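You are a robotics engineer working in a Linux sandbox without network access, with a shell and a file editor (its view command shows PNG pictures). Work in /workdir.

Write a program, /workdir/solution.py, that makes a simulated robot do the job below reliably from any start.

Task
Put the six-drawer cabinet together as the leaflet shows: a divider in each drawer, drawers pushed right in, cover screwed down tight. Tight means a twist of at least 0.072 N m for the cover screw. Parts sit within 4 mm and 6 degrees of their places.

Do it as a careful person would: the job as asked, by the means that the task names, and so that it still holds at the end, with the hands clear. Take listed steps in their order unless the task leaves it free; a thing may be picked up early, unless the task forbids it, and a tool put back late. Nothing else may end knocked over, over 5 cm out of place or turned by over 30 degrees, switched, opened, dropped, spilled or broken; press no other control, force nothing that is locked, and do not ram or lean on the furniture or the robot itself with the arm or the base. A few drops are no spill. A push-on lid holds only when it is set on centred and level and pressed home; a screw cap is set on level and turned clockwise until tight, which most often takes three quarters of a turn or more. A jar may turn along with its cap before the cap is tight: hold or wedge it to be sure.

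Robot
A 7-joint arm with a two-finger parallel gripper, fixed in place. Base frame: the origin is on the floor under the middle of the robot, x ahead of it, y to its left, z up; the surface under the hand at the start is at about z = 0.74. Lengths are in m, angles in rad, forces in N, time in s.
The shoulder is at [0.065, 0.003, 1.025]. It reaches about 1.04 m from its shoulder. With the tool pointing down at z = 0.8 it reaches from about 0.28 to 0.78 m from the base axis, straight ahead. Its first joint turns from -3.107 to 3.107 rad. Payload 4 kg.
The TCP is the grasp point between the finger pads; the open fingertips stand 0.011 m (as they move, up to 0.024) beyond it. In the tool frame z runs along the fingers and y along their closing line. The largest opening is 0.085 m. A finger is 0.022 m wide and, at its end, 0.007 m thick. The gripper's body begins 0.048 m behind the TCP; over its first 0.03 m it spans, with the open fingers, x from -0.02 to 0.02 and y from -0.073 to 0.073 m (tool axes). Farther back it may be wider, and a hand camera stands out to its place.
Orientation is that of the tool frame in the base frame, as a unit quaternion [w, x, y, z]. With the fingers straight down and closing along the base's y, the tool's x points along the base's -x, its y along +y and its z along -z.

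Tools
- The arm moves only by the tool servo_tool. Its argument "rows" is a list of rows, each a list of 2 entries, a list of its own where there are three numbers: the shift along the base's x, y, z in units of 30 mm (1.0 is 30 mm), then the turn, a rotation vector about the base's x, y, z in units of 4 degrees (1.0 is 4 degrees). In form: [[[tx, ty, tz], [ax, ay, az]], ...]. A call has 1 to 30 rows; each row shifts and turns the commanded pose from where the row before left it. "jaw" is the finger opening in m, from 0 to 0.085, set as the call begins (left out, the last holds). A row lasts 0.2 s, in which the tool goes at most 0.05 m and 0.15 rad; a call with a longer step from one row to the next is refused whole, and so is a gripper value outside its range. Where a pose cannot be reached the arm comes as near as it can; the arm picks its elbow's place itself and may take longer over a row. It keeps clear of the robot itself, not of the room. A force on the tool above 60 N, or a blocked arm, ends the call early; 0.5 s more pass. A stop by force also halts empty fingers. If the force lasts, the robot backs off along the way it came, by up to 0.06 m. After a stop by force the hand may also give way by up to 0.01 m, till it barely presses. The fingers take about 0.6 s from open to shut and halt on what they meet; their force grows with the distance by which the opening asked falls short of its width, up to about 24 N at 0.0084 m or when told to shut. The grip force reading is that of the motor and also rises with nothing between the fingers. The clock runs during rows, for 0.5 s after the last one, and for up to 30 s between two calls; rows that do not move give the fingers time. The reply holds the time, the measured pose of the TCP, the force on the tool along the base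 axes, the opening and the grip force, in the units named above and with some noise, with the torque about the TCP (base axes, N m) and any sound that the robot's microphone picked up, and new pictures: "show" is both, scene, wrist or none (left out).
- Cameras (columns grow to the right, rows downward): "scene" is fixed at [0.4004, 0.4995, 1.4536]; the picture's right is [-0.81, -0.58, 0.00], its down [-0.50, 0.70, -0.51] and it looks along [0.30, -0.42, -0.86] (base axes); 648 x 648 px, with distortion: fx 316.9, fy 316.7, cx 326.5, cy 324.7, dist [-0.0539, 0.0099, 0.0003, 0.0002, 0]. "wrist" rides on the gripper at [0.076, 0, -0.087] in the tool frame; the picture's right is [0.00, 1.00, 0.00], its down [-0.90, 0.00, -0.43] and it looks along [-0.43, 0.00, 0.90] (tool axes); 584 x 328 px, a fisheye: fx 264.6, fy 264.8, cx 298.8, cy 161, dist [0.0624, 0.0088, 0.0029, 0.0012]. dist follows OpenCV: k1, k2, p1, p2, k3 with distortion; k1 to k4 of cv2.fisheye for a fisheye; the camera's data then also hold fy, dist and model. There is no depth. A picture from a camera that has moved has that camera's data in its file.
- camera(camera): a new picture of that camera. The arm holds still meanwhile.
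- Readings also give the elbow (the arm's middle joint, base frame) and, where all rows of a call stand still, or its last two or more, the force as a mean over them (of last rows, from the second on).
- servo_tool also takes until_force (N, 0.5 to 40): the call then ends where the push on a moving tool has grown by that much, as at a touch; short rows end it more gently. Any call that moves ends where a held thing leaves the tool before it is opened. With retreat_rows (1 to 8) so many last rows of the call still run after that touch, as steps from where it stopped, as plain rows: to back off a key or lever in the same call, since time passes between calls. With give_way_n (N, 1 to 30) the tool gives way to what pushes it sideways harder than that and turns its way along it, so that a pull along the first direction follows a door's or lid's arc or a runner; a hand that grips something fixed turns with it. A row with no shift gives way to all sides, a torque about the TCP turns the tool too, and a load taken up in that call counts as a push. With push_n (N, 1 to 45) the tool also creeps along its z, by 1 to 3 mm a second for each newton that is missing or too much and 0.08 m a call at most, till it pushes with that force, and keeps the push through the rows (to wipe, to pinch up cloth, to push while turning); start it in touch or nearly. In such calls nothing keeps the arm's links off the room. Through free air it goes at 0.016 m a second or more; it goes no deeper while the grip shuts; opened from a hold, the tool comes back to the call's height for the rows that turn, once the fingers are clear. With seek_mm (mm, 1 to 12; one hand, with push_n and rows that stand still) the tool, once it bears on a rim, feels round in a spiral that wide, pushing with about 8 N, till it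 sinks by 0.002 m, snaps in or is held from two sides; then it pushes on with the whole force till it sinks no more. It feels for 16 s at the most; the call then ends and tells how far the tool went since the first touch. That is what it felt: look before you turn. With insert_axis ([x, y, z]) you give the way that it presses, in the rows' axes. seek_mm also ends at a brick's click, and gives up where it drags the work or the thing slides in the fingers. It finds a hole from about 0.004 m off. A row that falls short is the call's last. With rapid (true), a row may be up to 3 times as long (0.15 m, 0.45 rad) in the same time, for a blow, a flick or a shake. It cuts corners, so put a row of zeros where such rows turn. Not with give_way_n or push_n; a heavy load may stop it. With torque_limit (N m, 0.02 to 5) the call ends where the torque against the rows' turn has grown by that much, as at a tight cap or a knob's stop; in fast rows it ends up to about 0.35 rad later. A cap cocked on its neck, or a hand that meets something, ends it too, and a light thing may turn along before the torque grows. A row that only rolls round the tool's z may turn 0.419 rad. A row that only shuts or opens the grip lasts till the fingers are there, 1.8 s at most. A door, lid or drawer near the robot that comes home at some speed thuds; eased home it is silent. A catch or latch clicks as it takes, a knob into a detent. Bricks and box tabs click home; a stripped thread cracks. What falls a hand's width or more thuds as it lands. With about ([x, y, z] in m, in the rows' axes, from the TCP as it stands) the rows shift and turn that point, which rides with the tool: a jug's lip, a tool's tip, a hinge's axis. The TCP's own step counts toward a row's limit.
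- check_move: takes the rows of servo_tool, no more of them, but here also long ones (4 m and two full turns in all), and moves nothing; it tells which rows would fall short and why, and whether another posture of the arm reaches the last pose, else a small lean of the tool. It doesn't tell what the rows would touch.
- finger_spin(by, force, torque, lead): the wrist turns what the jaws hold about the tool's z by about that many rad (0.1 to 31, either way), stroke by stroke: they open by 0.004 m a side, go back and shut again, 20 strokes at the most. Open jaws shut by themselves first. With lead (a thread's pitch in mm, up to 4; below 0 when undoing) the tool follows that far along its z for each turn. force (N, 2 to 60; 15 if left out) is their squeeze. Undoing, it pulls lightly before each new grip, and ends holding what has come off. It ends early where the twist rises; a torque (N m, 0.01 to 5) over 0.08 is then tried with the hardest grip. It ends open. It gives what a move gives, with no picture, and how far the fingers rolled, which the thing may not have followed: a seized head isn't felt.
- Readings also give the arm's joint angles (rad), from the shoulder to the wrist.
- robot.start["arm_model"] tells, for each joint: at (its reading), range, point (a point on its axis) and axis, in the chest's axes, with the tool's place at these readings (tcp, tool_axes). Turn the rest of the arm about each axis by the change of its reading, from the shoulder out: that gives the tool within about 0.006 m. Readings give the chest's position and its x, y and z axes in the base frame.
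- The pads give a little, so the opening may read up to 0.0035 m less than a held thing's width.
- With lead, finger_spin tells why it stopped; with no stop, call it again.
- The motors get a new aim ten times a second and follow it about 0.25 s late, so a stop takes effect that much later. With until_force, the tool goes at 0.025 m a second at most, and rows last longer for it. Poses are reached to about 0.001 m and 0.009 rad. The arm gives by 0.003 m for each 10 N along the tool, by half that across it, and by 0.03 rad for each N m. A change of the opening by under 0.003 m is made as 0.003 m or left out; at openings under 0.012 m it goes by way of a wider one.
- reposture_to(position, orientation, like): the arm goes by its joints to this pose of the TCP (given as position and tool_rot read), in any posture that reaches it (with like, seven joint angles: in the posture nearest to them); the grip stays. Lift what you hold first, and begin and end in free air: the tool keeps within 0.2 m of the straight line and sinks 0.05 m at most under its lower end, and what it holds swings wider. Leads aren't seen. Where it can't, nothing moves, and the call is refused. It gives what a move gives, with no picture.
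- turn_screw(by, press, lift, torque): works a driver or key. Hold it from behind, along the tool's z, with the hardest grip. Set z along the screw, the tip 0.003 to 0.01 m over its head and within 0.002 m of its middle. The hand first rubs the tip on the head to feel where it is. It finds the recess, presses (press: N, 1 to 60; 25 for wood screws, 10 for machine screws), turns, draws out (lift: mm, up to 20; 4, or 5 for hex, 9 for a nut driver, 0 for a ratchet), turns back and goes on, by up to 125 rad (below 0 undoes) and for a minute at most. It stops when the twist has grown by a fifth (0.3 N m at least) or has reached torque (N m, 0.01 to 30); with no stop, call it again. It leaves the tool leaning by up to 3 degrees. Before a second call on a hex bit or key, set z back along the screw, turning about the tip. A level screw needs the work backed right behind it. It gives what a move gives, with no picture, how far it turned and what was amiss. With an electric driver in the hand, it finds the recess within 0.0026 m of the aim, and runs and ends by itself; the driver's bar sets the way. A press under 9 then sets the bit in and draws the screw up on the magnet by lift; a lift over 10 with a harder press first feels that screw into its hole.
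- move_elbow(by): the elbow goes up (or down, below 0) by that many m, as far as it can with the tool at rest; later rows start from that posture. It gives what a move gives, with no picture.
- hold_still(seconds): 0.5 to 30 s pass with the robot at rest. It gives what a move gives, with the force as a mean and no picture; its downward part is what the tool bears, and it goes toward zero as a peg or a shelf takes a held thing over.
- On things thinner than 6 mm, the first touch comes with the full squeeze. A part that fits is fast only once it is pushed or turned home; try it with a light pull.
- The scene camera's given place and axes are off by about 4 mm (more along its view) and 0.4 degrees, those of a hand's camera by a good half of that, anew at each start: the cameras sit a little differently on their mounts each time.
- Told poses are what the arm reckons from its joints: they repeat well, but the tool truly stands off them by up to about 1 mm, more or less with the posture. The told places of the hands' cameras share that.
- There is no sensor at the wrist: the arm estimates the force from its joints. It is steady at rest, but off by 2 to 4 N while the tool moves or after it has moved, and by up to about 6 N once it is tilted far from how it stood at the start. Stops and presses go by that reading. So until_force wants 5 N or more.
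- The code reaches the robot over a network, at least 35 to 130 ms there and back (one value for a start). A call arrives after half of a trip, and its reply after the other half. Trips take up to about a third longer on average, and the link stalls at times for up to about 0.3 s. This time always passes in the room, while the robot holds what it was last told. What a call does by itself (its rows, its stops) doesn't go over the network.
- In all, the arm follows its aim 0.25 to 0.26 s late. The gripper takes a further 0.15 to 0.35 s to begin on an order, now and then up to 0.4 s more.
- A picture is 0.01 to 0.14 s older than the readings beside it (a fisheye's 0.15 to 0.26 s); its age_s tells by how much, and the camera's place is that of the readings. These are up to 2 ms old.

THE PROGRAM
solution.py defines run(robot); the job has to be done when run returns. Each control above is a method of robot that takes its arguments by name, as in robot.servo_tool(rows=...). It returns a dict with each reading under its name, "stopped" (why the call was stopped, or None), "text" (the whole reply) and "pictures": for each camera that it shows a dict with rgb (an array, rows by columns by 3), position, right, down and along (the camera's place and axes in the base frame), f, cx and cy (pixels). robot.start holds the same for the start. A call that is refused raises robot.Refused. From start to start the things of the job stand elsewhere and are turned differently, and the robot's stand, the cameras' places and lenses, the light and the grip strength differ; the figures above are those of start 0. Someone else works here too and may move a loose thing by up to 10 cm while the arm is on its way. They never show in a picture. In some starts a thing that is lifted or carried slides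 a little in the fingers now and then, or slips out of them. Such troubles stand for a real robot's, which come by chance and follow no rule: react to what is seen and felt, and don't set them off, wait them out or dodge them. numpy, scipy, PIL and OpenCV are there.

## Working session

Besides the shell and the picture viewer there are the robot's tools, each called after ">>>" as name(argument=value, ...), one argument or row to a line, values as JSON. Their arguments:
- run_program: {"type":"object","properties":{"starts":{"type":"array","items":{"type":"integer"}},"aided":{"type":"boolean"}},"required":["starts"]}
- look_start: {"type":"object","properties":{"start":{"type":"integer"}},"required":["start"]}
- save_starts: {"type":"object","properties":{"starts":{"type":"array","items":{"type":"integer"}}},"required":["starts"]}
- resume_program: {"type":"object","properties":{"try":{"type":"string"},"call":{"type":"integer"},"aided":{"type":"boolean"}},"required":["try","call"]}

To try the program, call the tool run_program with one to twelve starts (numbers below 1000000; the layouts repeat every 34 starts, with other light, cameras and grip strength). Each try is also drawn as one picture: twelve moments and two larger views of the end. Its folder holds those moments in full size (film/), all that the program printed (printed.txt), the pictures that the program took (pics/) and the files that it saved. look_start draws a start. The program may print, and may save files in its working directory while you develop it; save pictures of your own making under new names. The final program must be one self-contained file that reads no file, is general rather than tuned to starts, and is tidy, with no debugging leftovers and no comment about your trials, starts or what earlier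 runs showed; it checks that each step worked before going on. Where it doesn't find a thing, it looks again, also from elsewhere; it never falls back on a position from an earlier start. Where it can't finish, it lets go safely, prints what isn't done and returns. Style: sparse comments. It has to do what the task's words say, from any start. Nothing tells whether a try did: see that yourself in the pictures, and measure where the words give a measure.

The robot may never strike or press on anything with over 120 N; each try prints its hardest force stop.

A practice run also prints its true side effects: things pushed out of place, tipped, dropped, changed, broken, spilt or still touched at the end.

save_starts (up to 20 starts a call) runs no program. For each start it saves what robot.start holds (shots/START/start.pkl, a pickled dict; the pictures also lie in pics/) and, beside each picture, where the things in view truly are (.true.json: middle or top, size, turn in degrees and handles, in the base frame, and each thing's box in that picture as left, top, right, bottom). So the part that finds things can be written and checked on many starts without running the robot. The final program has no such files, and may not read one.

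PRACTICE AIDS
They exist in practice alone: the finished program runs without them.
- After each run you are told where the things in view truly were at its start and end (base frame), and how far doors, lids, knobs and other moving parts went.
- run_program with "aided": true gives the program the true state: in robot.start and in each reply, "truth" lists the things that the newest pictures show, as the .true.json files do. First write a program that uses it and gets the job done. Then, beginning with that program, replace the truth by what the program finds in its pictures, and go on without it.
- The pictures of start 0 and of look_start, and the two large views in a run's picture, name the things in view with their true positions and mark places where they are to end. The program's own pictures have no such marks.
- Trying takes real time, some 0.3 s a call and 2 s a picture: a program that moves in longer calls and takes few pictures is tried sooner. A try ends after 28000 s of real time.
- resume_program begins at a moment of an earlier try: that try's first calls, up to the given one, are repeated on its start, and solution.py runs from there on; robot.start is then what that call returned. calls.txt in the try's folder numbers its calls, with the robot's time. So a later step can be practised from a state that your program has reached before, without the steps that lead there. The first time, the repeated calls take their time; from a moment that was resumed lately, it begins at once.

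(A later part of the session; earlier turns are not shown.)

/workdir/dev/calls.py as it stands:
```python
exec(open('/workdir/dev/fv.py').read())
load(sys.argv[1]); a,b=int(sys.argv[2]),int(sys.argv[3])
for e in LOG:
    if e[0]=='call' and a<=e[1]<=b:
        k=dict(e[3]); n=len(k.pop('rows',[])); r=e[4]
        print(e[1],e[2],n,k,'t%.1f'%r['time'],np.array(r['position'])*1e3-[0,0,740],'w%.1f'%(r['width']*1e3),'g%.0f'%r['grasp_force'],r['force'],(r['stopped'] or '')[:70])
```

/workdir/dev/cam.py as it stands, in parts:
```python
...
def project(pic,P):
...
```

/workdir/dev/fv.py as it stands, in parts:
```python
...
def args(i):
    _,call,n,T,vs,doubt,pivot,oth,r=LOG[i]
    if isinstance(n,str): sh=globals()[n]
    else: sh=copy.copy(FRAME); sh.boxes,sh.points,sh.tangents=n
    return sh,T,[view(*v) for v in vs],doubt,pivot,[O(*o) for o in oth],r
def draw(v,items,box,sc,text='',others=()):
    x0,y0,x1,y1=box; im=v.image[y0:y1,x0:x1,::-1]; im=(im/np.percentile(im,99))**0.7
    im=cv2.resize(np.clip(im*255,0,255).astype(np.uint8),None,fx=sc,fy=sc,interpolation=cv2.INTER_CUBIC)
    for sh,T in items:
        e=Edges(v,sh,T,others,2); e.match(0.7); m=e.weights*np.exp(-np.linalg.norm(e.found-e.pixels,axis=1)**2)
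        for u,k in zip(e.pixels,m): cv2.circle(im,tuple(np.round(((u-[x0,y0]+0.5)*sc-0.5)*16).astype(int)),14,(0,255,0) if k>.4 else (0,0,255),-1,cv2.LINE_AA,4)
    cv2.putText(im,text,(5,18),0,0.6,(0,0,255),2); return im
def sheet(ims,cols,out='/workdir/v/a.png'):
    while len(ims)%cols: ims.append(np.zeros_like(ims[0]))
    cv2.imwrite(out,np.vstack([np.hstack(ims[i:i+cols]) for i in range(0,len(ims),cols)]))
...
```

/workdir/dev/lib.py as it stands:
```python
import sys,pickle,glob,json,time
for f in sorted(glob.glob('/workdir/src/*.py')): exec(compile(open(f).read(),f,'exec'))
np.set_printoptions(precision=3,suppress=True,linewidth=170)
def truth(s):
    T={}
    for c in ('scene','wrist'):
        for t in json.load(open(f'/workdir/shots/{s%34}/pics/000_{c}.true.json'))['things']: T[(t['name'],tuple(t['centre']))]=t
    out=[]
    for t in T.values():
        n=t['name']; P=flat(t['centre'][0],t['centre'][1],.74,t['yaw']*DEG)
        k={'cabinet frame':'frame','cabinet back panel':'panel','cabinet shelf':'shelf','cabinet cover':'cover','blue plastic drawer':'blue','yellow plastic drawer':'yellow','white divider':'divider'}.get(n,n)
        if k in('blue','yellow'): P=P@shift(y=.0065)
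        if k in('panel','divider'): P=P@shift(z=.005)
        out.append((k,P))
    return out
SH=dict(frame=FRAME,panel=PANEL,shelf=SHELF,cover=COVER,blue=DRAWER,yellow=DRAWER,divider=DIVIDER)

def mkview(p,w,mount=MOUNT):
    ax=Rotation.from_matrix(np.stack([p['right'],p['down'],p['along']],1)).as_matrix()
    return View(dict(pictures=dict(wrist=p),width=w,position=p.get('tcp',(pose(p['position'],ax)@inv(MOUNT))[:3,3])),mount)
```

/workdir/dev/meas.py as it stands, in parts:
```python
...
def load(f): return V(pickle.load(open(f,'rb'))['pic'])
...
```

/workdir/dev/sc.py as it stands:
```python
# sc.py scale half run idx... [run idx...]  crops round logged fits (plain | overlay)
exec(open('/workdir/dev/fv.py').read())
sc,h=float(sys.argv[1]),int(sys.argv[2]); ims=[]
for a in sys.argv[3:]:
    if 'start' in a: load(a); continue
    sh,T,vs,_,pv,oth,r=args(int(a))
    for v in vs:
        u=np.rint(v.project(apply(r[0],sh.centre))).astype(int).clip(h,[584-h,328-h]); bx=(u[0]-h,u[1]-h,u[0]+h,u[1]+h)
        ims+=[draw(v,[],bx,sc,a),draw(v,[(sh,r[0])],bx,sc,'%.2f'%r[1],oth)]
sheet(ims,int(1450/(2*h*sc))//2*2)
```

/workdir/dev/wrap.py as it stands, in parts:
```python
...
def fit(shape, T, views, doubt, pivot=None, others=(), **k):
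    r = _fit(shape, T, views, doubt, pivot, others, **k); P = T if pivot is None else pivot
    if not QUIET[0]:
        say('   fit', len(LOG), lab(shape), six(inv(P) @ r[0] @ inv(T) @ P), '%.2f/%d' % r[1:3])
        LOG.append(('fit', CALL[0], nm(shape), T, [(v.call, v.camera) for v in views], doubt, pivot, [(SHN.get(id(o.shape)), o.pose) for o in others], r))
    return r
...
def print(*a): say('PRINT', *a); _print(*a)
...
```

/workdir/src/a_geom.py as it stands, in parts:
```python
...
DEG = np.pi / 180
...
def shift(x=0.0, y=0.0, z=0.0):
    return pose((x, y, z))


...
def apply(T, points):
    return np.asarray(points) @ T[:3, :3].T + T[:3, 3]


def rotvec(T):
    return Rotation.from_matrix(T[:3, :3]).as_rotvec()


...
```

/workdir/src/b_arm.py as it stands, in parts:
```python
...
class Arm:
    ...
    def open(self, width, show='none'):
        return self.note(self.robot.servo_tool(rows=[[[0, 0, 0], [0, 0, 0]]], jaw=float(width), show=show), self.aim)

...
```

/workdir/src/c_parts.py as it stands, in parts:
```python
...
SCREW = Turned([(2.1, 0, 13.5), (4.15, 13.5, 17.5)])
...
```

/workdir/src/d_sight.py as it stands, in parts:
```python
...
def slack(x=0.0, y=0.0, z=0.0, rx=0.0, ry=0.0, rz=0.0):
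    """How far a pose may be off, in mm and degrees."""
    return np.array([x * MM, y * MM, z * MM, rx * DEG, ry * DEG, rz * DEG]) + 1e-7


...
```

```bash
cd /workdir && cat dev/fv.py; sed -n '/^ 49[0-9]/,/^ 513/p' runs/041_start55/log.txt | cut -c1-170 | head -50; sed -n '/^ 82[0-9]/,/^ 839/p' runs/041_start55/log.txt | cut -c1-170 | head -40
```

```text
# fv.py run scale cols box(x0,y0,x1,y1|auto|full) idx...   overlay logged fits (cN = plain picture of call N)
exec(open('/workdir/dev/lib.py').read())
def load(run):
    global LOG,PIC
    import os
    d=glob.glob(f'/workdir/runs/*{run}')[-1] if not os.path.isdir(run) else run
    LOG=pickle.load(open(d+'/log.pkl','rb')); PIC={e[1]:(e[2],e[3],d) for e in LOG if e[0]=='view'}
def view(call,cam=None,mount=MOUNT):
    p,w,d=PIC[call]; p=dict(p); f=sorted(glob.glob(d+'/pics/*_wrist.png'),key=lambda x:int(x.split('/')[-1].split('_')[0])); calls=sorted(PIC)
    best=[x for x in f if np.allclose(json.load(open(x[:-3]+'json'))['position'],p['position'],atol=6e-5)] if len(f)!=len(calls)+1 else [f[calls.index(call)+1]]
    p['rgb']=cv2.imread(best[0])[:,:,::-1].copy(); v=mkview(p,w,mount); v.call=call
    if cam is not None: v.camera=cam
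    return v
class O:
    def __init__(s,n,T): s.shape=globals()[n]; s.pose=T
def args(i):
    _,call,n,T,vs,doubt,pivot,oth,r=LOG[i]
    if isinstance(n,str): sh=globals()[n]
    else: sh=copy.copy(FRAME); sh.boxes,sh.points,sh.tangents=n
    return sh,T,[view(*v) for v in vs],doubt,pivot,[O(*o) for o in oth],r
def draw(v,items,box,sc,text='',others=()):
    x0,y0,x1,y1=box; im=v.image[y0:y1,x0:x1,::-1]; im=(im/np.percentile(im,99))**0.7
    im=cv2.resize(np.clip(im*255,0,255).astype(np.uint8),None,fx=sc,fy=sc,interpolation=cv2.INTER_CUBIC)
    for sh,T in items:
        e=Edges(v,sh,T,others,2); e.match(0.7); m=e.weights*np.exp(-np.linalg.norm(e.found-e.pixels,axis=1)**2)
        for u,k in zip(e.pixels,m): cv2.circle(im,tuple(np.round(((u-[x0,y0]+0.5)*sc-0.5)*16).astype(int)),14,(0,255,0) if k>.4 else (0,0,255),-1,cv2.LINE_AA,4)
    cv2.putText(im,text,(5,18),0,0.6,(0,0,255),2); return im
def sheet(ims,cols,out='/workdir/v/a.png'):
    while len(ims)%cols: ims.append(np.zeros_like(ims[0]))
    cv2.imwrite(out,np.vstack([np.hstack(ims[i:i+cols]) for i in range(0,len(ims),cols)]))
if __name__=='__main__' and sys.argv[0].endswith('fv.py'):
    load(sys.argv[1]); sc=float(sys.argv[2]); box=(0,0,584,328) if sys.argv[4]=='full' else tuple(map(int,sys.argv[4].split(','))); ims=[]
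    for a in sys.argv[5:]:
        if a[0]=='c': ims.append(draw(view(int(a[1:])),[],box,sc,a))
        else:
            A=[args(int(i)) for i in a.split('+')]; ims.append(draw(A[0][2][0],[(q[0],q[6][0]) for q in A],box,sc,a,A[0][5] if len(A)==1 else ()))
    sheet(ims,int(sys.argv[3]))
 492  1159    fit 1543 whole87 (0.0 -1.1 0.0 | 0.0 0.0 -0.0) 0.64/651
 492  1159    fit 1544 FRAME (-0.1 -0.6 -0.0 | -0.0 0.0 0.1) 0.71/366
 492  1159    fit 1545 DRAWER (-0.3 0.1 0.0 | 0.0 -0.0 0.0) 0.64/597
 492  1159    fit 1546 DIVIDER (-0.5 1.0 0.0 | -0.0 -0.0 -0.3) 0.59/93
 492  1159    fit 1547 DRAWER (-0.7 0.2 0.0 | -0.0 -0.0 0.0) 0.74/626
 492  1159    fit 1548 DIVIDER (0.2 0.2 0.0 | -0.0 -0.0 0.2) 0.66/99
 492  1159    fit 1549 DRAWER (-0.8 0.2 -0.0 | 0.0 0.0 -0.1) 0.76/555
 492  1159    fit 1550 DIVIDER (0.5 0.1 0.0 | -0.0 -0.0 -0.1) 0.74/96
 492  1159 take cover w12 c0.00 None
 494  1169    fit 1557 COVER (-0.1 -0.9 -0.0 | -0.0 0.0 -0.1) 0.95/229
 497  1173    HELD 1565 COVER (-0.6 0.4 0.3 | -0.6 0.1 -0.1) 0.96/179
 498  1175 insert frame  
 499  1180    HELD 1571 COVER (2.4 -0.1 0.6 | 0.1 2.6 0.5) 0.68/153
 499  1180    fit 1572 whole87 (0.3 0.4 0.0 | -0.0 -0.0 0.0) 0.83/528
 499  1180    fit 1573 FRAME (0.2 -0.0 -0.0 | 0.0 0.0 0.1) 0.85/269
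 500  1185    HELD 1577 COVER (-0.1 0.5 3.8 | -1.1 0.8 -0.2) 0.92/156
 501  1186    settle 0.53 -> 0.53 in 0
 503  1188    HELD 1585 COVER (0.0 -0.3 -0.0 | -0.1 -0.1 0.0) 0.93/156
 505  1190    HELD 1591 COVER (0.0 -0.3 -0.0 | 0.0 -0.0 0.0) 0.96/156
 505  1190 release frame
 507  1193    fit 1597 whole90 (-0.1 0.4 -0.5 | 0.0 -0.0 -0.0) 0.93/232
 507  1193    fit 1598 FRAME (0.0 -0.0 0.0 | -0.0 0.0 0.0) 0.00/0
 507  1193    fit 1599 COVER (-0.0 -0.0 -0.0 | 0.0 0.0 -0.0) 0.93/232
 507  1193   =>  cover (-0.0 -0.0 86.0 | 0.0 0.0 -0.0)
 507  1193 screw_in cover 
 507  1193 find_screw
 510  1210    fit 1609 RACK (0.2 -0.2 0.5 | -0.0 0.0 0.0) 0.85/632
 510  1210    fit 1610 SCREW (-0.8 -0.4 -0.0 | 0.0 -0.0 -0.0) 0.34/82
 510  1210    fit 1611 SCREW (-1.3 0.2 -0.0 | -0.0 -0.0 0.0) 0.47/78
 510  1210 take screw w8 c0.00 None
 512  1219    fit 1617 RACK (0.1 0.3 -0.0 | -0.0 -0.0 -0.2) 0.85/240
 512  1219    fit 1618 RACK (-0.0 0.0 -0.0 | 0.0 -0.0 -0.0) 0.85/240
 512  1219    fit 1619 SCREW (0.3 -0.6 0.0 | 0.0 0.0 0.0) 0.28/29
 512  1219   MISHAP in take the screw is not in its holder
 512  1219 recover 
 525  1249 found frame 0.71(685,56,-115) rack 0.86(515,220,-92) stand 0.83(600,-185,86)
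 525  1249 screw_in cover 
 525  1249 find_screw
 528  1265    fit 1666 RACK (0.1 -0.7 -0.0 | -0.0 0.0 0.1) 0.85/632
 528  1265    fit 1667 SCREW (-1.0 -0.4 -0.0 | 0.0 -0.0 -0.0) 0.37/82
 528  1265    fit 1668 SCREW (-1.7 1.6 -0.0 | -0.0 -0.0 -0.0) 0.50/78
 528  1265 take screw w8 c0.00 None
 530  1274    fit 1674 RACK (-0.1 0.5 0.1 | -0.0 -0.0 -0.2) 0.84/229
 530  1274    fit 1675 RACK (-0.0 -0.0 0.0 | 0.0 -0.0 -0.0) 0.84/229
 530  1274    fit 1676 SCREW (-0.3 -0.0 0.0 | 0.0 -0.0 -0.0) 0.30/29
 530  1274   MISHAP in take the screw is not in its holder
 530  1274 recover 
 542  1302 found frame 0.72(685,56,-115) rack 0.85(515,221,-92) stand 0.83(601,-185,86)
 542  1302 screw_in cover 
 542  1302 find_screw
 821  1940    settle 0.66 -> 0.46 in 1
 823  1942    fit 2477 SCREW (-0.2 -0.1 -0.0 | 0.4 -0.7 -0.0) 0.59/45
 823  1942    fit 2478 SCREW (-0.3 -0.1 -0.0 | 0.4 -0.4 -0.0) 0.59/45
 824  1944 feel_in cover 
 825  1949    fit 2484 SCREW (0.2 0.0 0.0 | 0.1 -0.1 -0.0) 0.68/47
 825  1949    fit 2485 SCREW (0.3 0.0 0.0 | 0.1 -0.4 -0.0) 0.68/46
 825  1949    fit 2486 whole90 (-1.2 -0.4 0.1 | -0.0 0.0 -0.1) 0.93/169
 825  1949    fit 2487 COVER (0.0 0.0 0.0 | -0.0 -0.0 -0.1) 0.93/169
 827  1954   touch row 13 z124.3
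 828  1955    fit 2495 whole90 (0.0 0.3 0.0 | -0.0 0.0 0.0) 0.93/143
 828  1955    fit 2496 COVER (-0.0 -0.0 0.0 | -0.0 -0.0 -0.0) 0.93/143
 828  1955    fit 2497 SCREW (-0.1 -0.0 -0.0 | -0.0 0.1 0.0) 0.72/45
 829  1956    settle 0.25 -> 0.25 in 0
 830  1959 release cover
 832  1961 tighten screw cover 
 834  1968    fit 2511 whole90 (0.3 -0.4 0.1 | 0.0 -0.0 0.1) 0.66/255
 834  1968    fit 2512 COVER (0.1 -0.2 -0.0 | -0.0 -0.0 -0.1) 0.59/139
 835  1975    fit 2516 whole90 (-0.1 -0.0 -0.2 | -0.0 -0.0 -0.0) 0.93/179
 835  1975    fit 2517 COVER (-0.0 -0.0 -0.0 | 0.0 -0.0 0.1) 0.93/172
 835  1975    fit 2518 HEAD (-0.1 0.2 3.8 | -0.0 -0.0 0.0) 0.25/48
 835  1975 head None
 836  1977    fit 2522 whole90 (0.1 0.3 0.1 | -0.0 -0.0 -0.1) 0.74/610
 836  1977    fit 2523 COVER (0.0 -0.1 0.0 | -0.0 0.0 -0.0) 0.78/333
 837  1980    fit 2527 whole90 (-0.1 -0.2 0.1 | 0.0 -0.0 -0.0) 0.75/250
 837  1980    fit 2528 COVER (0.1 -0.0 0.0 | 0.0 0.0 0.0) 0.61/145
 838  1984    fit 2532 whole90 (-0.1 -0.1 -0.1 | 0.0 -0.0 0.1) 0.67/586
 838  1984    fit 2533 COVER (-0.0 -0.1 -0.0 | 0.0 0.0 -0.0) 0.73/299
 838  1984    fit 2534 HEAD (0.3 -0.1 3.5 | 0.0 0.0 -0.0) 0.23/72
 838  1984 head None
 838  1984   MISHAP in tighten the screw does not stand in its hole
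 838  1984 recover 
 851  2014 found frame 0.74(685,55,-115) rack 0.87(515,221,-92) stand 0.81(601,-185,86)
 851  2014 screw_in cover 
 851  2014 find_screw
 854  2032    fit 2581 RACK (-0.1 -0.8 0.0 | -0.0 0.0 0.1) 0.85/630
 854  2032    fit 2582 SCREW (-0.5 -0.2 0.0 | -0.0 -0.0 0.0) 0.33/82
 854  2032    fit 2583 SCREW (-1.2 -0.5 0.0 | 0.0 -0.0 -0.0) 0.29/78
 865  2059 found frame 0.71(685,55,-115) rack 0.86(515,221,-92) stand 0.83(601,-185,86)
 865  2059 specks table [(7.3, 0.716, 0.306), (6.8, 0.388, -0.374), (6.3, 0.732, -0.422), (4.4, 0.82, 0.098), (4.4, 0.632, -0.134), (2.8, 0.668, 0.222)]
 865  2059 specks teal []
```

```bash
cd /workdir && python - <<'E'
import pickle,numpy as np
L=pickle.load(open('runs/041_start55/log.pkl','rb'))
last=None
for e in L:
    if e[0]=='truth':
        s=[t for t in e[2] if 'screw' in str(t.get('name',t.get('what',''))) ]
        if last is None: print(e[2][0]); print(s)
        key=str([{k:v for k,v in t.items() if k!='box'} for t in s])
        last=key
E
```

```text
{'name': 'cabinet frame', 'centre': [0.684, 0.055, 0.786], 'size': [0.2, 0.116, 0.092], 'yaw': -115.0, 'tilt': 0, 'foot_top_z': [0.74, 0.832]}
[]
```

```bash
cd /workdir && python - <<'E'
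import pickle,numpy as np
L=pickle.load(open('runs/041_start55/log.pkl','rb'))
names=set()
for e in L:
    if e[0]=='truth':
        for t in e[2]: names.add(t['name'])
print(names)
E
sed -n '/^ 79[5-9]/,/^ 824/p' runs/041_start55/log.txt | cut -c1-150 | head -40; python dev/sc.py 5 32 041_start55 1611 1619 2478 2485 2497 2518
```

```text
{'cabinet frame', 'white divider', 'cabinet back panel', 'cabinet shelf', 'blue plastic drawer', 'yellow plastic drawer', 'cabinet cover'}
 795  1874    lying [0.7019, 0.269] 0 0.85
 795  1874    fit 2400 SCREW (-0.1 0.3 0.0 | -0.0 -0.0 -1.9) 0.68/107
 795  1874    fit 2401 SCREW (-2.1 1.5 -0.0 | -0.0 0.0 -0.0) 0.41/82
 795  1874 fetch screw 
 795  1874 transfer screw 0 w8 c0.24 (0, 180, 1) 
 795  1874 take screw w8 c0.24 (0, 180, 1)
 797  1898    lying [0.7019, 0.2695] 0 0.84
 797  1898    fit 2407 SCREW (-0.6 0.4 0.0 | 0.0 -0.0 -0.5) 0.72/54
 797  1898    fit 2408 SCREW (-0.7 -0.0 0.0 | 0.0 -0.0 -0.4) 0.72/54
 797  1898    fit 2409 SCREW (-0.7 -0.0 0.0 | 0.0 -0.0 -0.4) 0.72/54
 799  1901    fit 2415 SCREW (0.5 -0.5 -0.0 | -0.0 0.0 0.2) 0.57/53
 806  1906    settle 0.86 -> 0.30 in 6
 809  1910 set_down 
 813  1922 release 
 815  1925    lying [0.6801, 0.2884] 130 0.84
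 815  1925    fit 2451 SCREW (-0.1 -0.4 0.0 | -0.0 -0.0 -0.4) 0.65/54
 815  1925    fit 2452 SCREW (-0.9 -0.7 -0.0 | 0.0 -0.0 0.6) 0.72/54
 815  1925    fit 2453 SCREW (-0.9 -0.7 -0.0 | 0.0 -0.0 0.6) 0.72/54
 815  1925 take screw w8 c0.72 None
 817  1935    lying [0.6802, 0.2886] 135 0.85
 817  1935    fit 2459 SCREW (1.3 1.5 -0.0 | -0.0 -0.0 0.9) 0.66/53
 817  1935    fit 2460 SCREW (0.7 -0.1 0.0 | 0.0 0.0 -0.4) 0.69/53
 817  1935    fit 2461 SCREW (0.7 -0.1 0.0 | 0.0 0.0 -0.4) 0.69/53
 819  1938    fit 2467 SCREW (-1.2 -0.6 -0.0 | -0.0 0.0 -1.0) 0.61/55
 821  1940    settle 0.66 -> 0.46 in 1
 823  1942    fit 2477 SCREW (-0.2 -0.1 -0.0 | 0.4 -0.7 -0.0) 0.59/45
 823  1942    fit 2478 SCREW (-0.3 -0.1 -0.0 | 0.4 -0.4 -0.0) 0.59/45
 824  1944 feel_in cover 
```

View /workdir/v/a.png

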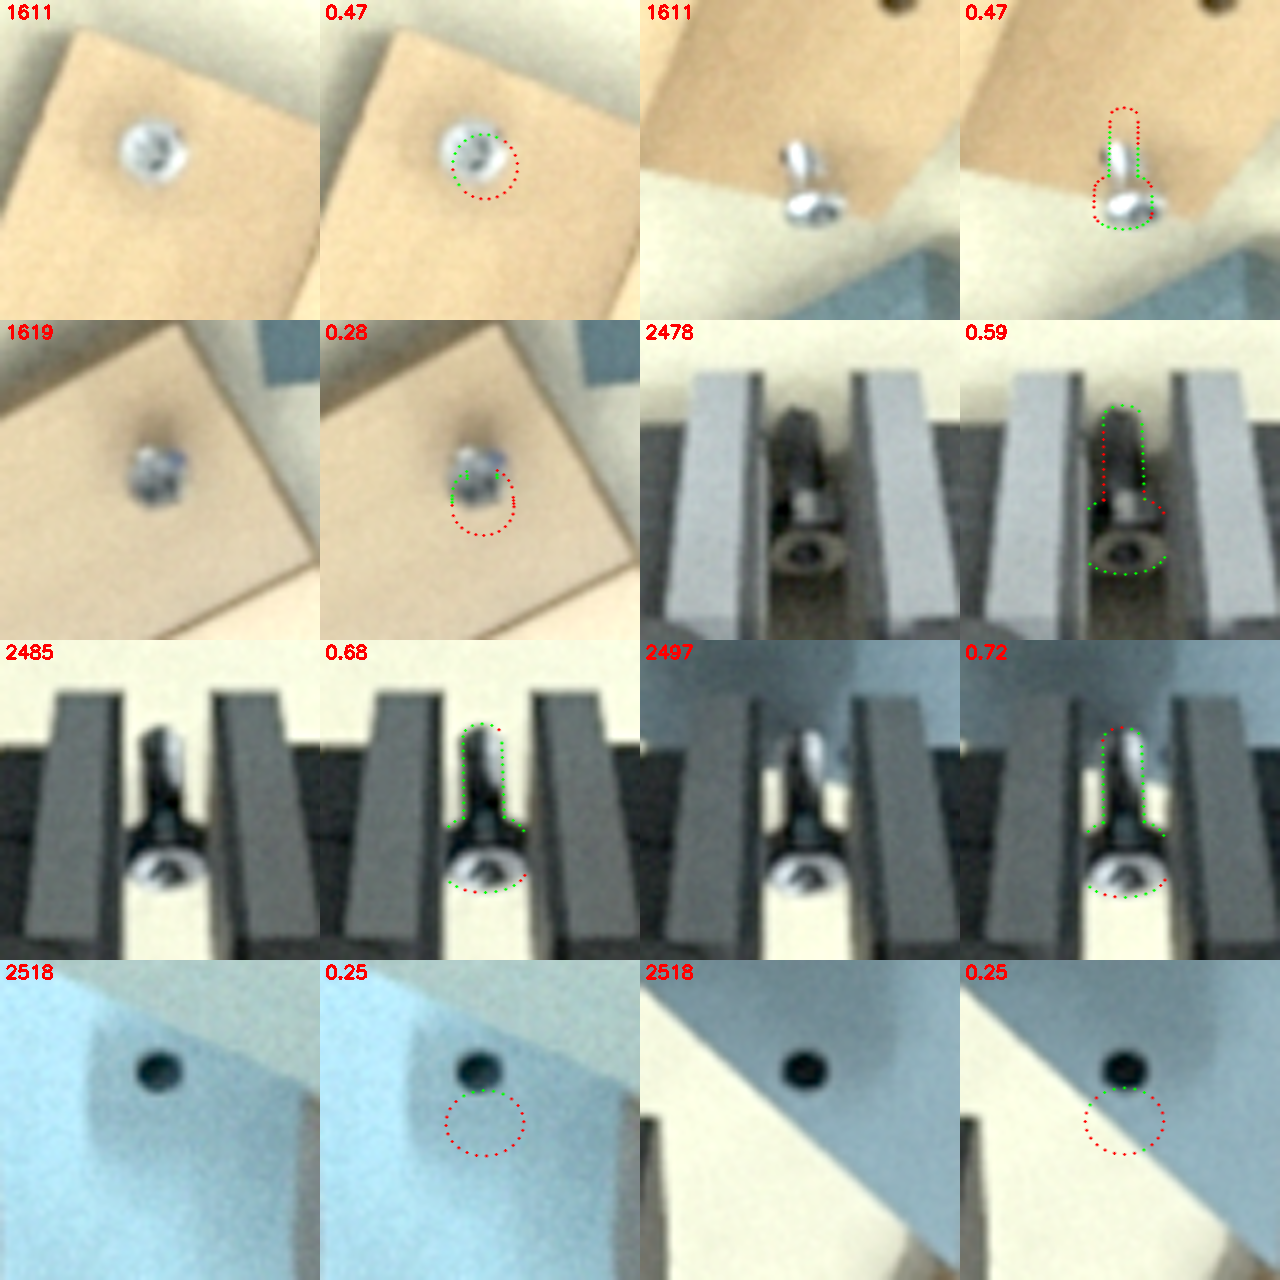

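```bash
cd /workdir && python dev/calls.py 041_start55 820 833 | cut -c1-230; echo; python dev/calls.py 041_start21 703 720 | cut -c1-230
```

```text
820 servo_tool 1 {'show': 'none'} t1939.3 [664.7 303.5  21.5] w23.5 g0 [1.7, -1.0, 0.1] 
821 servo_tool 1 {'show': 'none'} t1940.1 [664.5 303.6  21.8] w23.5 g0 [1.7, -1.0, 0.1] 
822 servo_tool 2 {'show': 'none', 'until_force': 8} t1941.0 [664.6 303.5  21.2] w23.5 g0 [1.5, -1.2, 0.5] 
823 servo_tool 1 {'jaw': 0.0, 'show': 'wrist'} t1942.2 [664.7 303.6  20.8] w8.8 g28 [1.6, -1.0, 2.1] 
824 servo_tool 5 {'show': 'none'} t1943.8 [663.7 304.1  55.7] w8.8 g28 [2.5, -1.2, 0.4] 
825 servo_tool 22 {'show': 'wrist'} t1948.7 [723.2 125.5 154.4] w8.8 g28 [-1.5, 0.4, 0.0] 
826 servo_tool 6 {'show': 'none'} t1950.5 [728.3 122.7 130. ] w8.8 g28 [-1.6, -1.6, 0.9] 
827 servo_tool 15 {'show': 'none', 'until_force': 5} t1953.7 [728.9 123.3 124.3] w8.8 g28 [-1.7, -1.9, 0.3] stopped in row 13: the force on the tool changed by as much as was ask
828 servo_tool 2 {'show': 'wrist'} t1954.6 [729.  123.3 124.4] w8.8 g28 [-1.5, -1.7, -0.1] 
829 servo_tool 3 {'show': 'none'} t1955.8 [722.3 127.  126.4] w8.8 g28 [-1.4, -1.4, -0.3] 
830 servo_tool 11 {'show': 'none', 'until_force': 5} t1958.6 [722.  126.6 118.1] w8.8 g28 [-2.2, -1.4, 3.1] 
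831 servo_tool 1 {'jaw': 0.0205, 'show': 'none'} t1959.8 [721.8 126.6 117.9] w20.8 g0 [-2.9, -1.4, 3.6] 
832 servo_tool 3 {'show': 'none'} t1960.9 [722.1 126.2 136.7] w20.8 g0 [-0.3, -0.4, 0.3] 
833 servo_tool 30 {'show': 'none', 'jaw': 0.03} t1967.5 [721.9 140.7 135.9] w30.0 g0 [-0.2, 0.3, 0.3] 

703 servo_tool 7 {'show': 'wrist', 'jaw': 0.085} t2108.8 [ 360.1 -140.4  295.9] w85.1 g0 [1.0, 0.6, 0.1] 
704 servo_tool 25 {'show': 'wrist', 'jaw': 0.05} t2121.3 [792.1  78.2 138.8] w50.3 g0 [1.1, -0.4, 1.0] 
705 servo_tool 30 {'show': 'none', 'jaw': 0.05} t2127.9 [765.5 129.5 153.9] w50.3 g0 [0.7, -0.2, 1.3] 
706 servo_tool 3 {'show': 'wrist', 'jaw': 0.05} t2129.1 [764.9 129.5 121.2] w50.3 g0 [1.5, 0.8, 1.1] 
707 servo_tool 30 {'show': 'wrist', 'jaw': np.float64(0.0235)} t2165.7 [803.4  72.5  79.6] w23.3 g0 [1.6, -0.8, 0.8] 
708 servo_tool 3 {'show': 'none'} t2167.2 [808.9  75.6  55.2] w23.3 g0 [1.3, -1.1, 0.9] 
709 servo_tool 7 {'show': 'wrist', 'until_force': 8} t2169.2 [814.   78.5  32.4] w23.3 g0 [1.1, -1.4, 2.2] 
710 servo_tool 1 {'show': 'none'} t2170.0 [815.   78.7  28. ] w23.3 g0 [1.2, -0.7, 1.2] 
711 servo_tool 1 {'show': 'none'} t2170.8 [815.   78.7  28.4] w23.3 g0 [1.1, -0.7, 1.1] 
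712 servo_tool 1 {'show': 'none'} t2171.5 [815.6  80.1  28.3] w23.3 g0 [1.0, -0.9, 0.8] 
713 servo_tool 1 {'show': 'none'} t2172.3 [815.6  79.9  28.4] w23.3 g0 [1.0, -0.9, 0.8] 
714 servo_tool 1 {'show': 'none'} t2173.0 [815.   78.7  28.4] w23.3 g0 [1.2, -0.4, 0.9] 
715 servo_tool 1 {'show': 'none'} t2173.8 [814.8  78.7  27.6] w23.3 g0 [0.9, -0.7, 0.7] 
716 servo_tool 1 {'show': 'none'} t2174.6 [814.8  78.9  27.7] w23.3 g0 [1.0, -0.6, 1.0] 
717 servo_tool 2 {'show': 'none', 'until_force': 8} t2175.5 [814.8  78.9  26.6] w23.3 g0 [0.8, -1.0, 1.4] 
718 servo_tool 1 {'jaw': 0.0, 'show': 'wrist'} t2176.7 [815.5  78.7  28.3] w0.0 g26 [1.3, -1.7, 3.7] 
719 servo_tool 1 {'jaw': 0.0205, 'show': 'none'} t2177.8 [815.8  79.7  29.4] w20.7 g0 [0.7, -1.1, 4.9] 
720 servo_tool 5 {'show': 'none'} t2179.4 [805.3  74.8  65. ] w20.7 g0 [0.5, -0.7, -0.2] 
```

```bash
cd /workdir && for r in runs/0[23]*_start* runs/04*; do [ -f $r/log.txt ] && dev/r.sh $(basename $r) | grep -o "\[scr\]\|taps[0-9]*\|hNone\|!! [a-z_]* the screw[a-z ]*\|transfer screw 0 w[0-9]*" | tr '\n' ' ' | sed "s/^/$(basename $r): /;s/transfer screw 0 /T/g" | cut -c1-300 && echo; done 2>/dev/null | grep -v ': *$' | grep -v '^$' | tail -60
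```

```text
022_start0: [scr] taps0 hNone 
024_start0: [scr] taps0 
024_start1: [scr] [scr] taps0 
025_start0: [scr] taps0 !! fetch the screw cannot be brought within reach  !! screw_in the screw cannot be brought within reach ly [scr] !! take the screw is not where it was  !! screw_in the screw is not where it was ly !! fetch the screw cannot be brought within reach  !! screw_in the screw cannot
027_start6: [scr] taps15 Tw8 [scr] [scr] taps19 !! feel_in the screw does not go in  [scr] taps16 
027_start9: [scr] taps8 !! fetch the screw cannot be taken ly !! fetch the screw cannot be taken ly !! fetch the screw cannot be taken  
029_start10: Tw18 [scr] [scr] taps5 Tw8 [scr] [scr] taps4 
029_start7: Tw18 [scr] !! take the screw is not taken ly [scr] taps3 Tw18 [scr] !! take the screw is not taken ly Tw8 [scr] !! take the screw is not taken ly [scr] Tw8 [scr] !! take the screw is not taken ly Tw8 [scr] !! take the screw is not where it was ly [scr] !! take the screw is not where it w
029_start8: [scr] taps3 [scr] taps1 
029_start9: [scr] taps2 Tw18 [scr] !! take the screw is not taken ly Tw18 [scr] !! take the screw is not taken ly Tw18 [scr] !! take the screw is not taken ly 
036_start15: [scr] taps12 Tw17 [scr] Tw8 [scr] [scr] taps8 
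036_start16: [scr] taps2 Tw17 [scr] Tw8 [scr] [scr] taps2 
036_start17: [scr] taps1 Tw8 [scr] Tw8 [scr] Tw8 [scr] [scr] taps1 
036_start18: [scr] taps1 Tw8 [scr] [scr] taps0 !! feel_in the screw has slipped out ly Tw8 [scr] [scr] taps2 
037_start19: Tw17 [scr] !! set_down the screw has slipped out ly Tw8 [scr] Tw17 [scr] Tw8 [scr] !! screw_in the screw cannot be taken ly Tw8 [scr] [scr] taps0 !! feel_in the screw has shifted in the fingers  [scr] taps1 Tw17 [scr] Tw17 [scr] Tw8 [scr] !! screw_in the screw cannot be taken ly [scr] t
037_start20: [scr] taps0 !! feel_in the screw has slipped out ly Tw8 [scr] [scr] taps1 [scr] !! take the screw has come to lie awkwardly ly [scr] !! take the screw has come to lie awkwardly ly [scr] !! take the screw has come to lie awkwardly ly [scr] !! take the screw has come to lie awkwardly ly T
037_start21: [scr] taps0 !! feel_in the screw has slipped out ly !! fetch the screw cannot be taken ly !! fetch the screw cannot be taken ly !! fetch the screw cannot be taken ly !! fetch the screw cannot be taken ly !! fetch the screw cannot be taken ly !! fetch the screw cannot be taken ly Tw17 [s
037_start23: Tw8 [scr] !! set_down the screw has slipped out ly Tw8 [scr] [scr] taps3 Tw17 [scr] [scr] taps1 
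037_start24: [scr] taps0 !! feel_in the screw has slipped out ly [scr] taps19 Tw17 [scr] !! take the screw is not taken ly Tw17 [scr] [scr] taps1 
038_start22: [scr] taps2 Tw17 [scr] !! take the screw is not taken ly Tw17 [scr] Tw8 [scr] [scr] taps1 
038_start25: Tw17 [scr] Tw8 [scr] [scr] taps1 Tw8 [scr] [scr] taps1 
038_start26: [scr] taps2 Tw17 [scr] Tw8 [scr] [scr] taps9 
038_start27: [scr] taps2 Tw17 [scr] Tw8 [scr] [scr] taps3 
038_start28: [scr] taps1 Tw17 [scr] Tw8 [scr] [scr] taps1 
038_start32: Tw8 [scr] Tw8 [scr] [scr] taps1 Tw17 [scr] Tw8 [scr] [scr] taps1 
039_start1: Tw8 [scr] [scr] taps5 Tw17 [scr] !! take the screw is not where it was ly Tw17 [scr] !! take the screw is not where it was ly Tw17 [scr] !! take the screw is not where it was ly Tw8 [scr] !! take the screw has come to lie awkwardly ly Tw8 [scr] !! take the screw is not where it was ly Tw
039_start2: [scr] taps2 [scr] taps19 !! feel_in the screw does not go in  [scr] taps3 
039_start29: [scr] taps2 Tw8 [scr] [scr] taps2 
039_start30: [scr] taps1 [scr] taps1 
039_start31: [scr] taps1 [scr] taps1 
039_start33: [scr] taps9 Tw8 [scr] [scr] !! take the screw is not where it was ly Tw8 [scr] [scr] taps3 
041_start21: [scr] taps1 !! fetch the screw cannot be taken ly Tw17 [scr] !! take the screw is not taken ly Tw17 [scr] !! take the screw is not taken ly Tw17 [scr] !! take the screw is not taken ly Tw8 [scr] !! take the screw is not taken ly Tw17 [scr] !! take the screw is not taken ly Tw17 [scr] !!
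041_start55: [scr] !! take the screw is not in its holder  [scr] !! take the screw is not in its holder  [scr] !! take the screw is not in its holder  [scr] !! take the screw is not in its holder  [scr] !! take the screw is not in its holder  [scr] !! take the screw is not in its holder  [scr] !! ta
```

```bash
cd /workdir && cat > dev/q22.py <<'E'
import pickle,glob,numpy as np
for d in sorted(glob.glob('/workdir/runs/03[6-9]*')+glob.glob('/workdir/runs/041*')):
    try: L=open(d+'/log.txt').read().split('\n'); C={e[1]:e for e in pickle.load(open(d+'/log.pkl','rb')) if e[0]=='call'}
    except Exception as e: continue
    z0=None; on=0; out=[]
    for i,l in enumerate(L):
        t=l[11:].strip()
        if t.startswith('feel_in'): on=1; z0=None
        if on and t.startswith('touch') and z0 is None: z0=float(t.split('z')[-1]); f0=C[int(l[:4])][4]['force'][2]
        if on and 'MISHAP' in t: on=0
        if on and t.startswith('release'):
            on=0; c=int(l[:4]); r=C[c][4]; h=next((x[11:].strip() for x in L[i:] if x[11:].strip().startswith('head')),'')
            out.append('%.1f%s F%.1f %s'%((z0 or 0)-(r['position'][2]*1e3-740),'T' if r['stopped'] else '',r['force'][2]-C[c-1][4]['force'][2],h[5:]))
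    print(d[-11:],' | '.join(out))
E
python dev/q22.py
```

```text
036_start15 9.0T F0.2 8.1 | 7.4T F1.7 8.2
036_start16 9.1T F-1.1 8.3 | 8.0 F2.8 8.4
036_start17 8.0 F1.5 8.1 | 6.6 F2.8 7.3
036_start18 7.7 F1.3 7.6 | 7.0T F2.2 8.4
037_start19 7.0 F3.2 7.8 | 7.7 F1.9 8.6
037_start20 7.5 F3.1 8.1
037_start21 7.3 F2.9 8.1
037_start22 
037_start23 6.9T F1.5 8.0 | 7.6 F1.6 7.9
037_start24 9.2T F0.4 7.8 | 6.8 F3.1 8.1
038_start22 8.8T F-3.1 8.3 | 7.4 F2.4 7.8
038_start25 9.4 F-0.7 8.2 | 6.8 F2.1 8.3
038_start26 8.7T F-1.5 8.0 | 7.2 F2.5 8.1
038_start27 9.6 F2.7 11.5 | 8.1 F-0.6 6.9
038_start28 8.2 F-0.2 8.1 | 7.1 F2.8 8.0
038_start32 8.0 F-0.8 6.3 | 7.8 F1.3 8.0
/039_start1 7.4T F-1.2 7.9 | 7.8 F2.6 7.9
/039_start2 5.8T F0.9 8.0 | 9.3T F-0.5 7.6
039_start29 8.8T F-1.4 7.8 | 7.5 F2.6 8.1
039_start30 8.0 F0.6 8.0 | 8.2 F0.1 8.0
039_start31 8.6 F1.7 8.3 | 7.3 F1.8 7.8
039_start33 7.7T F-0.7 7.6 | 7.2 F0.9 8.1
041_start21 8.9 F0.2 8.0 | 6.9 F2.2 7.9
041_start55 6.2 F3.4 None
```

```bash
cd /workdir && cat > dev/q23.py <<'E'
exec(open('/workdir/dev/fv.py').read())
ims=[]
for run in ('041_start55','041_start21'):
    load(run); idx=[i for i,e in enumerate(LOG) if e[0]=='fit' and isinstance(e[2],str) and e[2]=='SCREW' and len(e[4])==2 and e[5] is not None and abs(e[5][0]-0.0015)<1e-5 and e[5][5]<1e-5 and e[3][2,2]>.99]
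    for i in idx[:14]+idx[-4:]:
        sh,T,vs,db,pv,oth,r=args(i); P=T@shift(z=0.0035)
        o=[fit(SCREW,T,vs,slack(.5,.5,0,a,a),P) for a in (20,)]
        T2=o[0][0]; o.append(fit(SCREW,T2,vs,slack(.7,.7,.7,4,4),T2@shift(z=0.0155)))
        print(run,i,'%.2f'%r[1],(apply(inv(T),apply(r[0],[0,0,.0155]))*1e3).round(1),' | '.join('%.2f head %s tilt %s'%(q[1],(apply(inv(T),apply(q[0],[0,0,.0155]))*1e3).round(1),(rotvec(inv(T)@q[0])/DEG).round()[:2]) for q in o))
        if i in (idx[1],idx[3]):
            for v in vs:
                h=24;u=np.rint(v.project(apply(T,sh.centre))).astype(int); bx=(u[0]-h,u[1]-h,u[0]+h,u[1]+h); ims+=[draw(v,[(sh,o[0][0])],bx,5,'%.2f'%o[0][1])]
sheet(ims,4)
E
python dev/q23.py
```

```text
041_start55 1610 0.34 [-0.8 -0.4 15.5] 0.28 head [ 3.5  2.1 14.8] tilt [-11.  17.] | 0.30 head [ 3.4  2.1 14.8] tilt [-11.  18.]
041_start55 1611 0.47 [-1.3  0.2 15.5] 0.53 head [-2.2  1.2 15.2] tilt [ -5. -10.] | 0.54 head [-2.3  1.3 15.3] tilt [ -5. -11.]
041_start55 1667 0.37 [-1.  -0.4 15.5] 0.28 head [ 3.4  2.1 14.8] tilt [-10.  17.] | 0.30 head [ 3.3  2.1 14.9] tilt [-11.  18.]
041_start55 1668 0.50 [-1.7  1.6 15.5] 0.60 head [-0.7  2.3 15.3] tilt [-11.  -3.] | 0.65 head [-0.7  2.3 14.9] tilt [-11.  -2.]
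041_start55 1722 0.33 [-0.9 -0.5 15.5] 0.28 head [ 3.6  1.4 14.8] tilt [-8. 18.] | 0.29 head [ 3.5  1.4 14.8] tilt [-8. 19.]
041_start55 1723 0.42 [-0.5  0.7 15.5] 0.62 head [-0.5  1.9 15.4] tilt [-9. -2.] | 0.70 head [-0.5  1.9 15. ] tilt [-8. -1.]
041_start55 1777 0.34 [-0.8 -0.5 15.5] 0.30 head [ 4.3  1.5 14.6] tilt [-8. 21.] | 0.31 head [ 4.2  1.5 14.6] tilt [-8. 22.]
041_start55 1778 0.45 [-1.5  0.7 15.5] 0.52 head [-2.7  1.1 15.1] tilt [ -6. -13.] | 0.57 head [-2.5  1.1 15.3] tilt [ -6. -13.]
041_start55 1832 0.35 [-0.4 -0.4 15.5] 0.35 head [-0.5 -0.1 15.5] tilt [-1. -2.] | 0.35 head [-0.6 -0.1 15.6] tilt [-1. -2.]
041_start55 1833 0.48 [-1.4  0.3 15.5] 0.63 head [-0.3  2.2 15.3] tilt [-10.  -1.] | 0.67 head [-0.3  2.2 14.9] tilt [-10.  -1.]
041_start55 1887 0.34 [-1.  -0.5 15.5] 0.27 head [ 3.7  1.  14.9] tilt [-4. 18.] | 0.29 head [ 3.7  0.9 14.9] tilt [-4. 20.]
041_start55 1888 0.48 [-1.1  0.4 15.5] 0.60 head [-1.   2.3 15.3] tilt [-10.  -4.] | 0.65 head [-0.9  2.3 14.9] tilt [-10.  -3.]
041_start55 1942 0.34 [-0.9 -0.5 15.5] 0.24 head [ 3.5  1.2 14.9] tilt [-6. 17.] | 0.25 head [ 3.5  1.1 15. ] tilt [-6. 17.]
041_start55 1943 0.37 [-0.7 -1.4 15.5] 0.53 head [-2.2  1.4 15.3] tilt [ -6. -10.] | 0.55 head [-2.4  1.4 15.5] tilt [-6. -8.]
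041_start55 2357 0.32 [-1.  -0.6 15.5] 0.26 head [ 3.3  1.6 14.9] tilt [-8. 16.] | 0.26 head [ 3.3  1.6 14.9] tilt [-9. 16.]
041_start55 2358 0.30 [-1.5 -0.7 15.5] 0.35 head [-2.2 -1.  15.3] tilt [  4. -10.] | 0.36 head [-2.3 -1.1 15.2] tilt [ 4. -9.]
041_start55 2582 0.33 [-0.5 -0.2 15.5] 0.27 head [ 3.8  2.3 14.7] tilt [-11.  18.] | 0.28 head [ 3.9  2.4 14.7] tilt [-11.  19.]
041_start55 2583 0.29 [-1.2 -0.5 15.5] 0.37 head [-2.5 -0.8 15.2] tilt [  3. -12.] | 0.37 head [-2.5 -0.7 15.2] tilt [  3. -12.]
041_start21 1378 0.29 [-1.1 -0.5 15.5] 0.23 head [ 2.8  1.1 15.1] tilt [-5. 13.] | 0.23 head [ 2.8  1.  15.1] tilt [-5. 13.]
041_start21 1379 0.61 [-1.1  0.1 15.5] 0.61 head [-1.3  0.3 15.4] tilt [-0. -6.] | 0.61 head [-1.2  0.2 15.3] tilt [ 1. -5.]
041_start21 1645 0.29 [-1.1 -0.3 15.5] 0.23 head [ 2.7  2.1 15. ] tilt [-10.  13.] | 0.24 head [ 2.7  2.1 15. ] tilt [-10.  14.]
041_start21 1646 0.28 [ 1.3  0.5 15.5] 0.35 head [-2.4 -0.8 15.3] tilt [  4. -11.] | 0.35 head [-2.5 -0.8 15.2] tilt [  4. -11.]
041_start21 1783 0.31 [-0.9 -0.4 15.5] 0.33 head [ 1.3  0.2 15.4] tilt [-1.  6.] | 0.33 head [ 1.3  0.2 15.4] tilt [-2.  7.]
041_start21 1784 0.35 [-0.3 -0.1 15.5] 0.34 head [ 1.5 -2.2 15.2] tilt [11.  7.] | 0.33 head [ 1.5 -2.2 15.2] tilt [12.  7.]
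041_start21 1896 0.33 [ 1.   0.2 15.5] 0.24 head [ 2.9  1.1 15.1] tilt [-5. 14.] | 0.24 head [ 3.   1.1 15. ] tilt [-6. 14.]
041_start21 1897 0.31 [-0.7 -0.1 15.5] 0.34 head [-2.2 -0.9 15.3] tilt [  5. -10.] | 0.36 head [-2.4 -1.1 15.3] tilt [ 5. -9.]
041_start21 2011 0.30 [-1.1 -0.2 15.5] 0.23 head [ 3.1  0.4 15.1] tilt [-2. 15.] | 0.24 head [ 3.2  0.5 15.1] tilt [-1. 15.]
041_start21 2012 0.32 [ 1.1  0.3 15.5] 0.38 head [-2.  -1.5 15.3] tilt [ 7. -9.] | 0.37 head [-2.2 -1.6 15.4] tilt [ 8. -8.]
041_start21 2124 0.26 [-0.9 -0.4 15.5] 0.23 head [ 3.2  1.4 15. ] tilt [-7. 15.] | 0.24 head [ 3.2  1.4 15. ] tilt [-6. 16.]
041_start21 2125 0.31 [-1.4 -0.7 15.5] 0.31 head [ 1.9 -0.6 15.3] tilt [ 3. 10.] | 0.32 head [ 1.9 -0.7 15.3] tilt [ 3. 11.]
041_start21 2247 0.28 [-0.9 -0.5 15.5] 0.30 head [-0.3 -1.4 15.4] tilt [ 8. -1.] | 0.32 head [-0.5 -1.5 15.4] tilt [8. 2.]
041_start21 2248 0.29 [ 0.9  0.2 15.5] 0.33 head [-1.9 -1.2 15.3] tilt [ 6. -8.] | 0.34 head [-2.1 -1.3 15.3] tilt [ 6. -8.]
041_start21 2487 0.31 [-1.2 -0.4 15.5] 0.24 head [ 2.5  1.9 15.1] tilt [-9. 12.] | 0.25 head [ 2.5  1.9 15.1] tilt [-9. 13.]
041_start21 2488 0.26 [ 1.1  0.5 15.5] 0.35 head [-2.1 -1.3 15.3] tilt [ 6. -9.] | 0.35 head [-2.3 -1.3 15.3] tilt [ 7. -8.]
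041_start21 2574 0.27 [-1.  -0.4 15.5] 0.24 head [ 3.1  1.4 15. ] tilt [-7. 15.] | 0.24 head [ 3.1  1.4 15. ] tilt [-7. 16.]
041_start21 2575 0.29 [-1.6 -0.8 15.5] 0.36 head [-2.1 -1.4 15.3] tilt [ 7. -9.] | 0.37 head [-2.2 -1.4 15.2] tilt [ 7. -9.]
```

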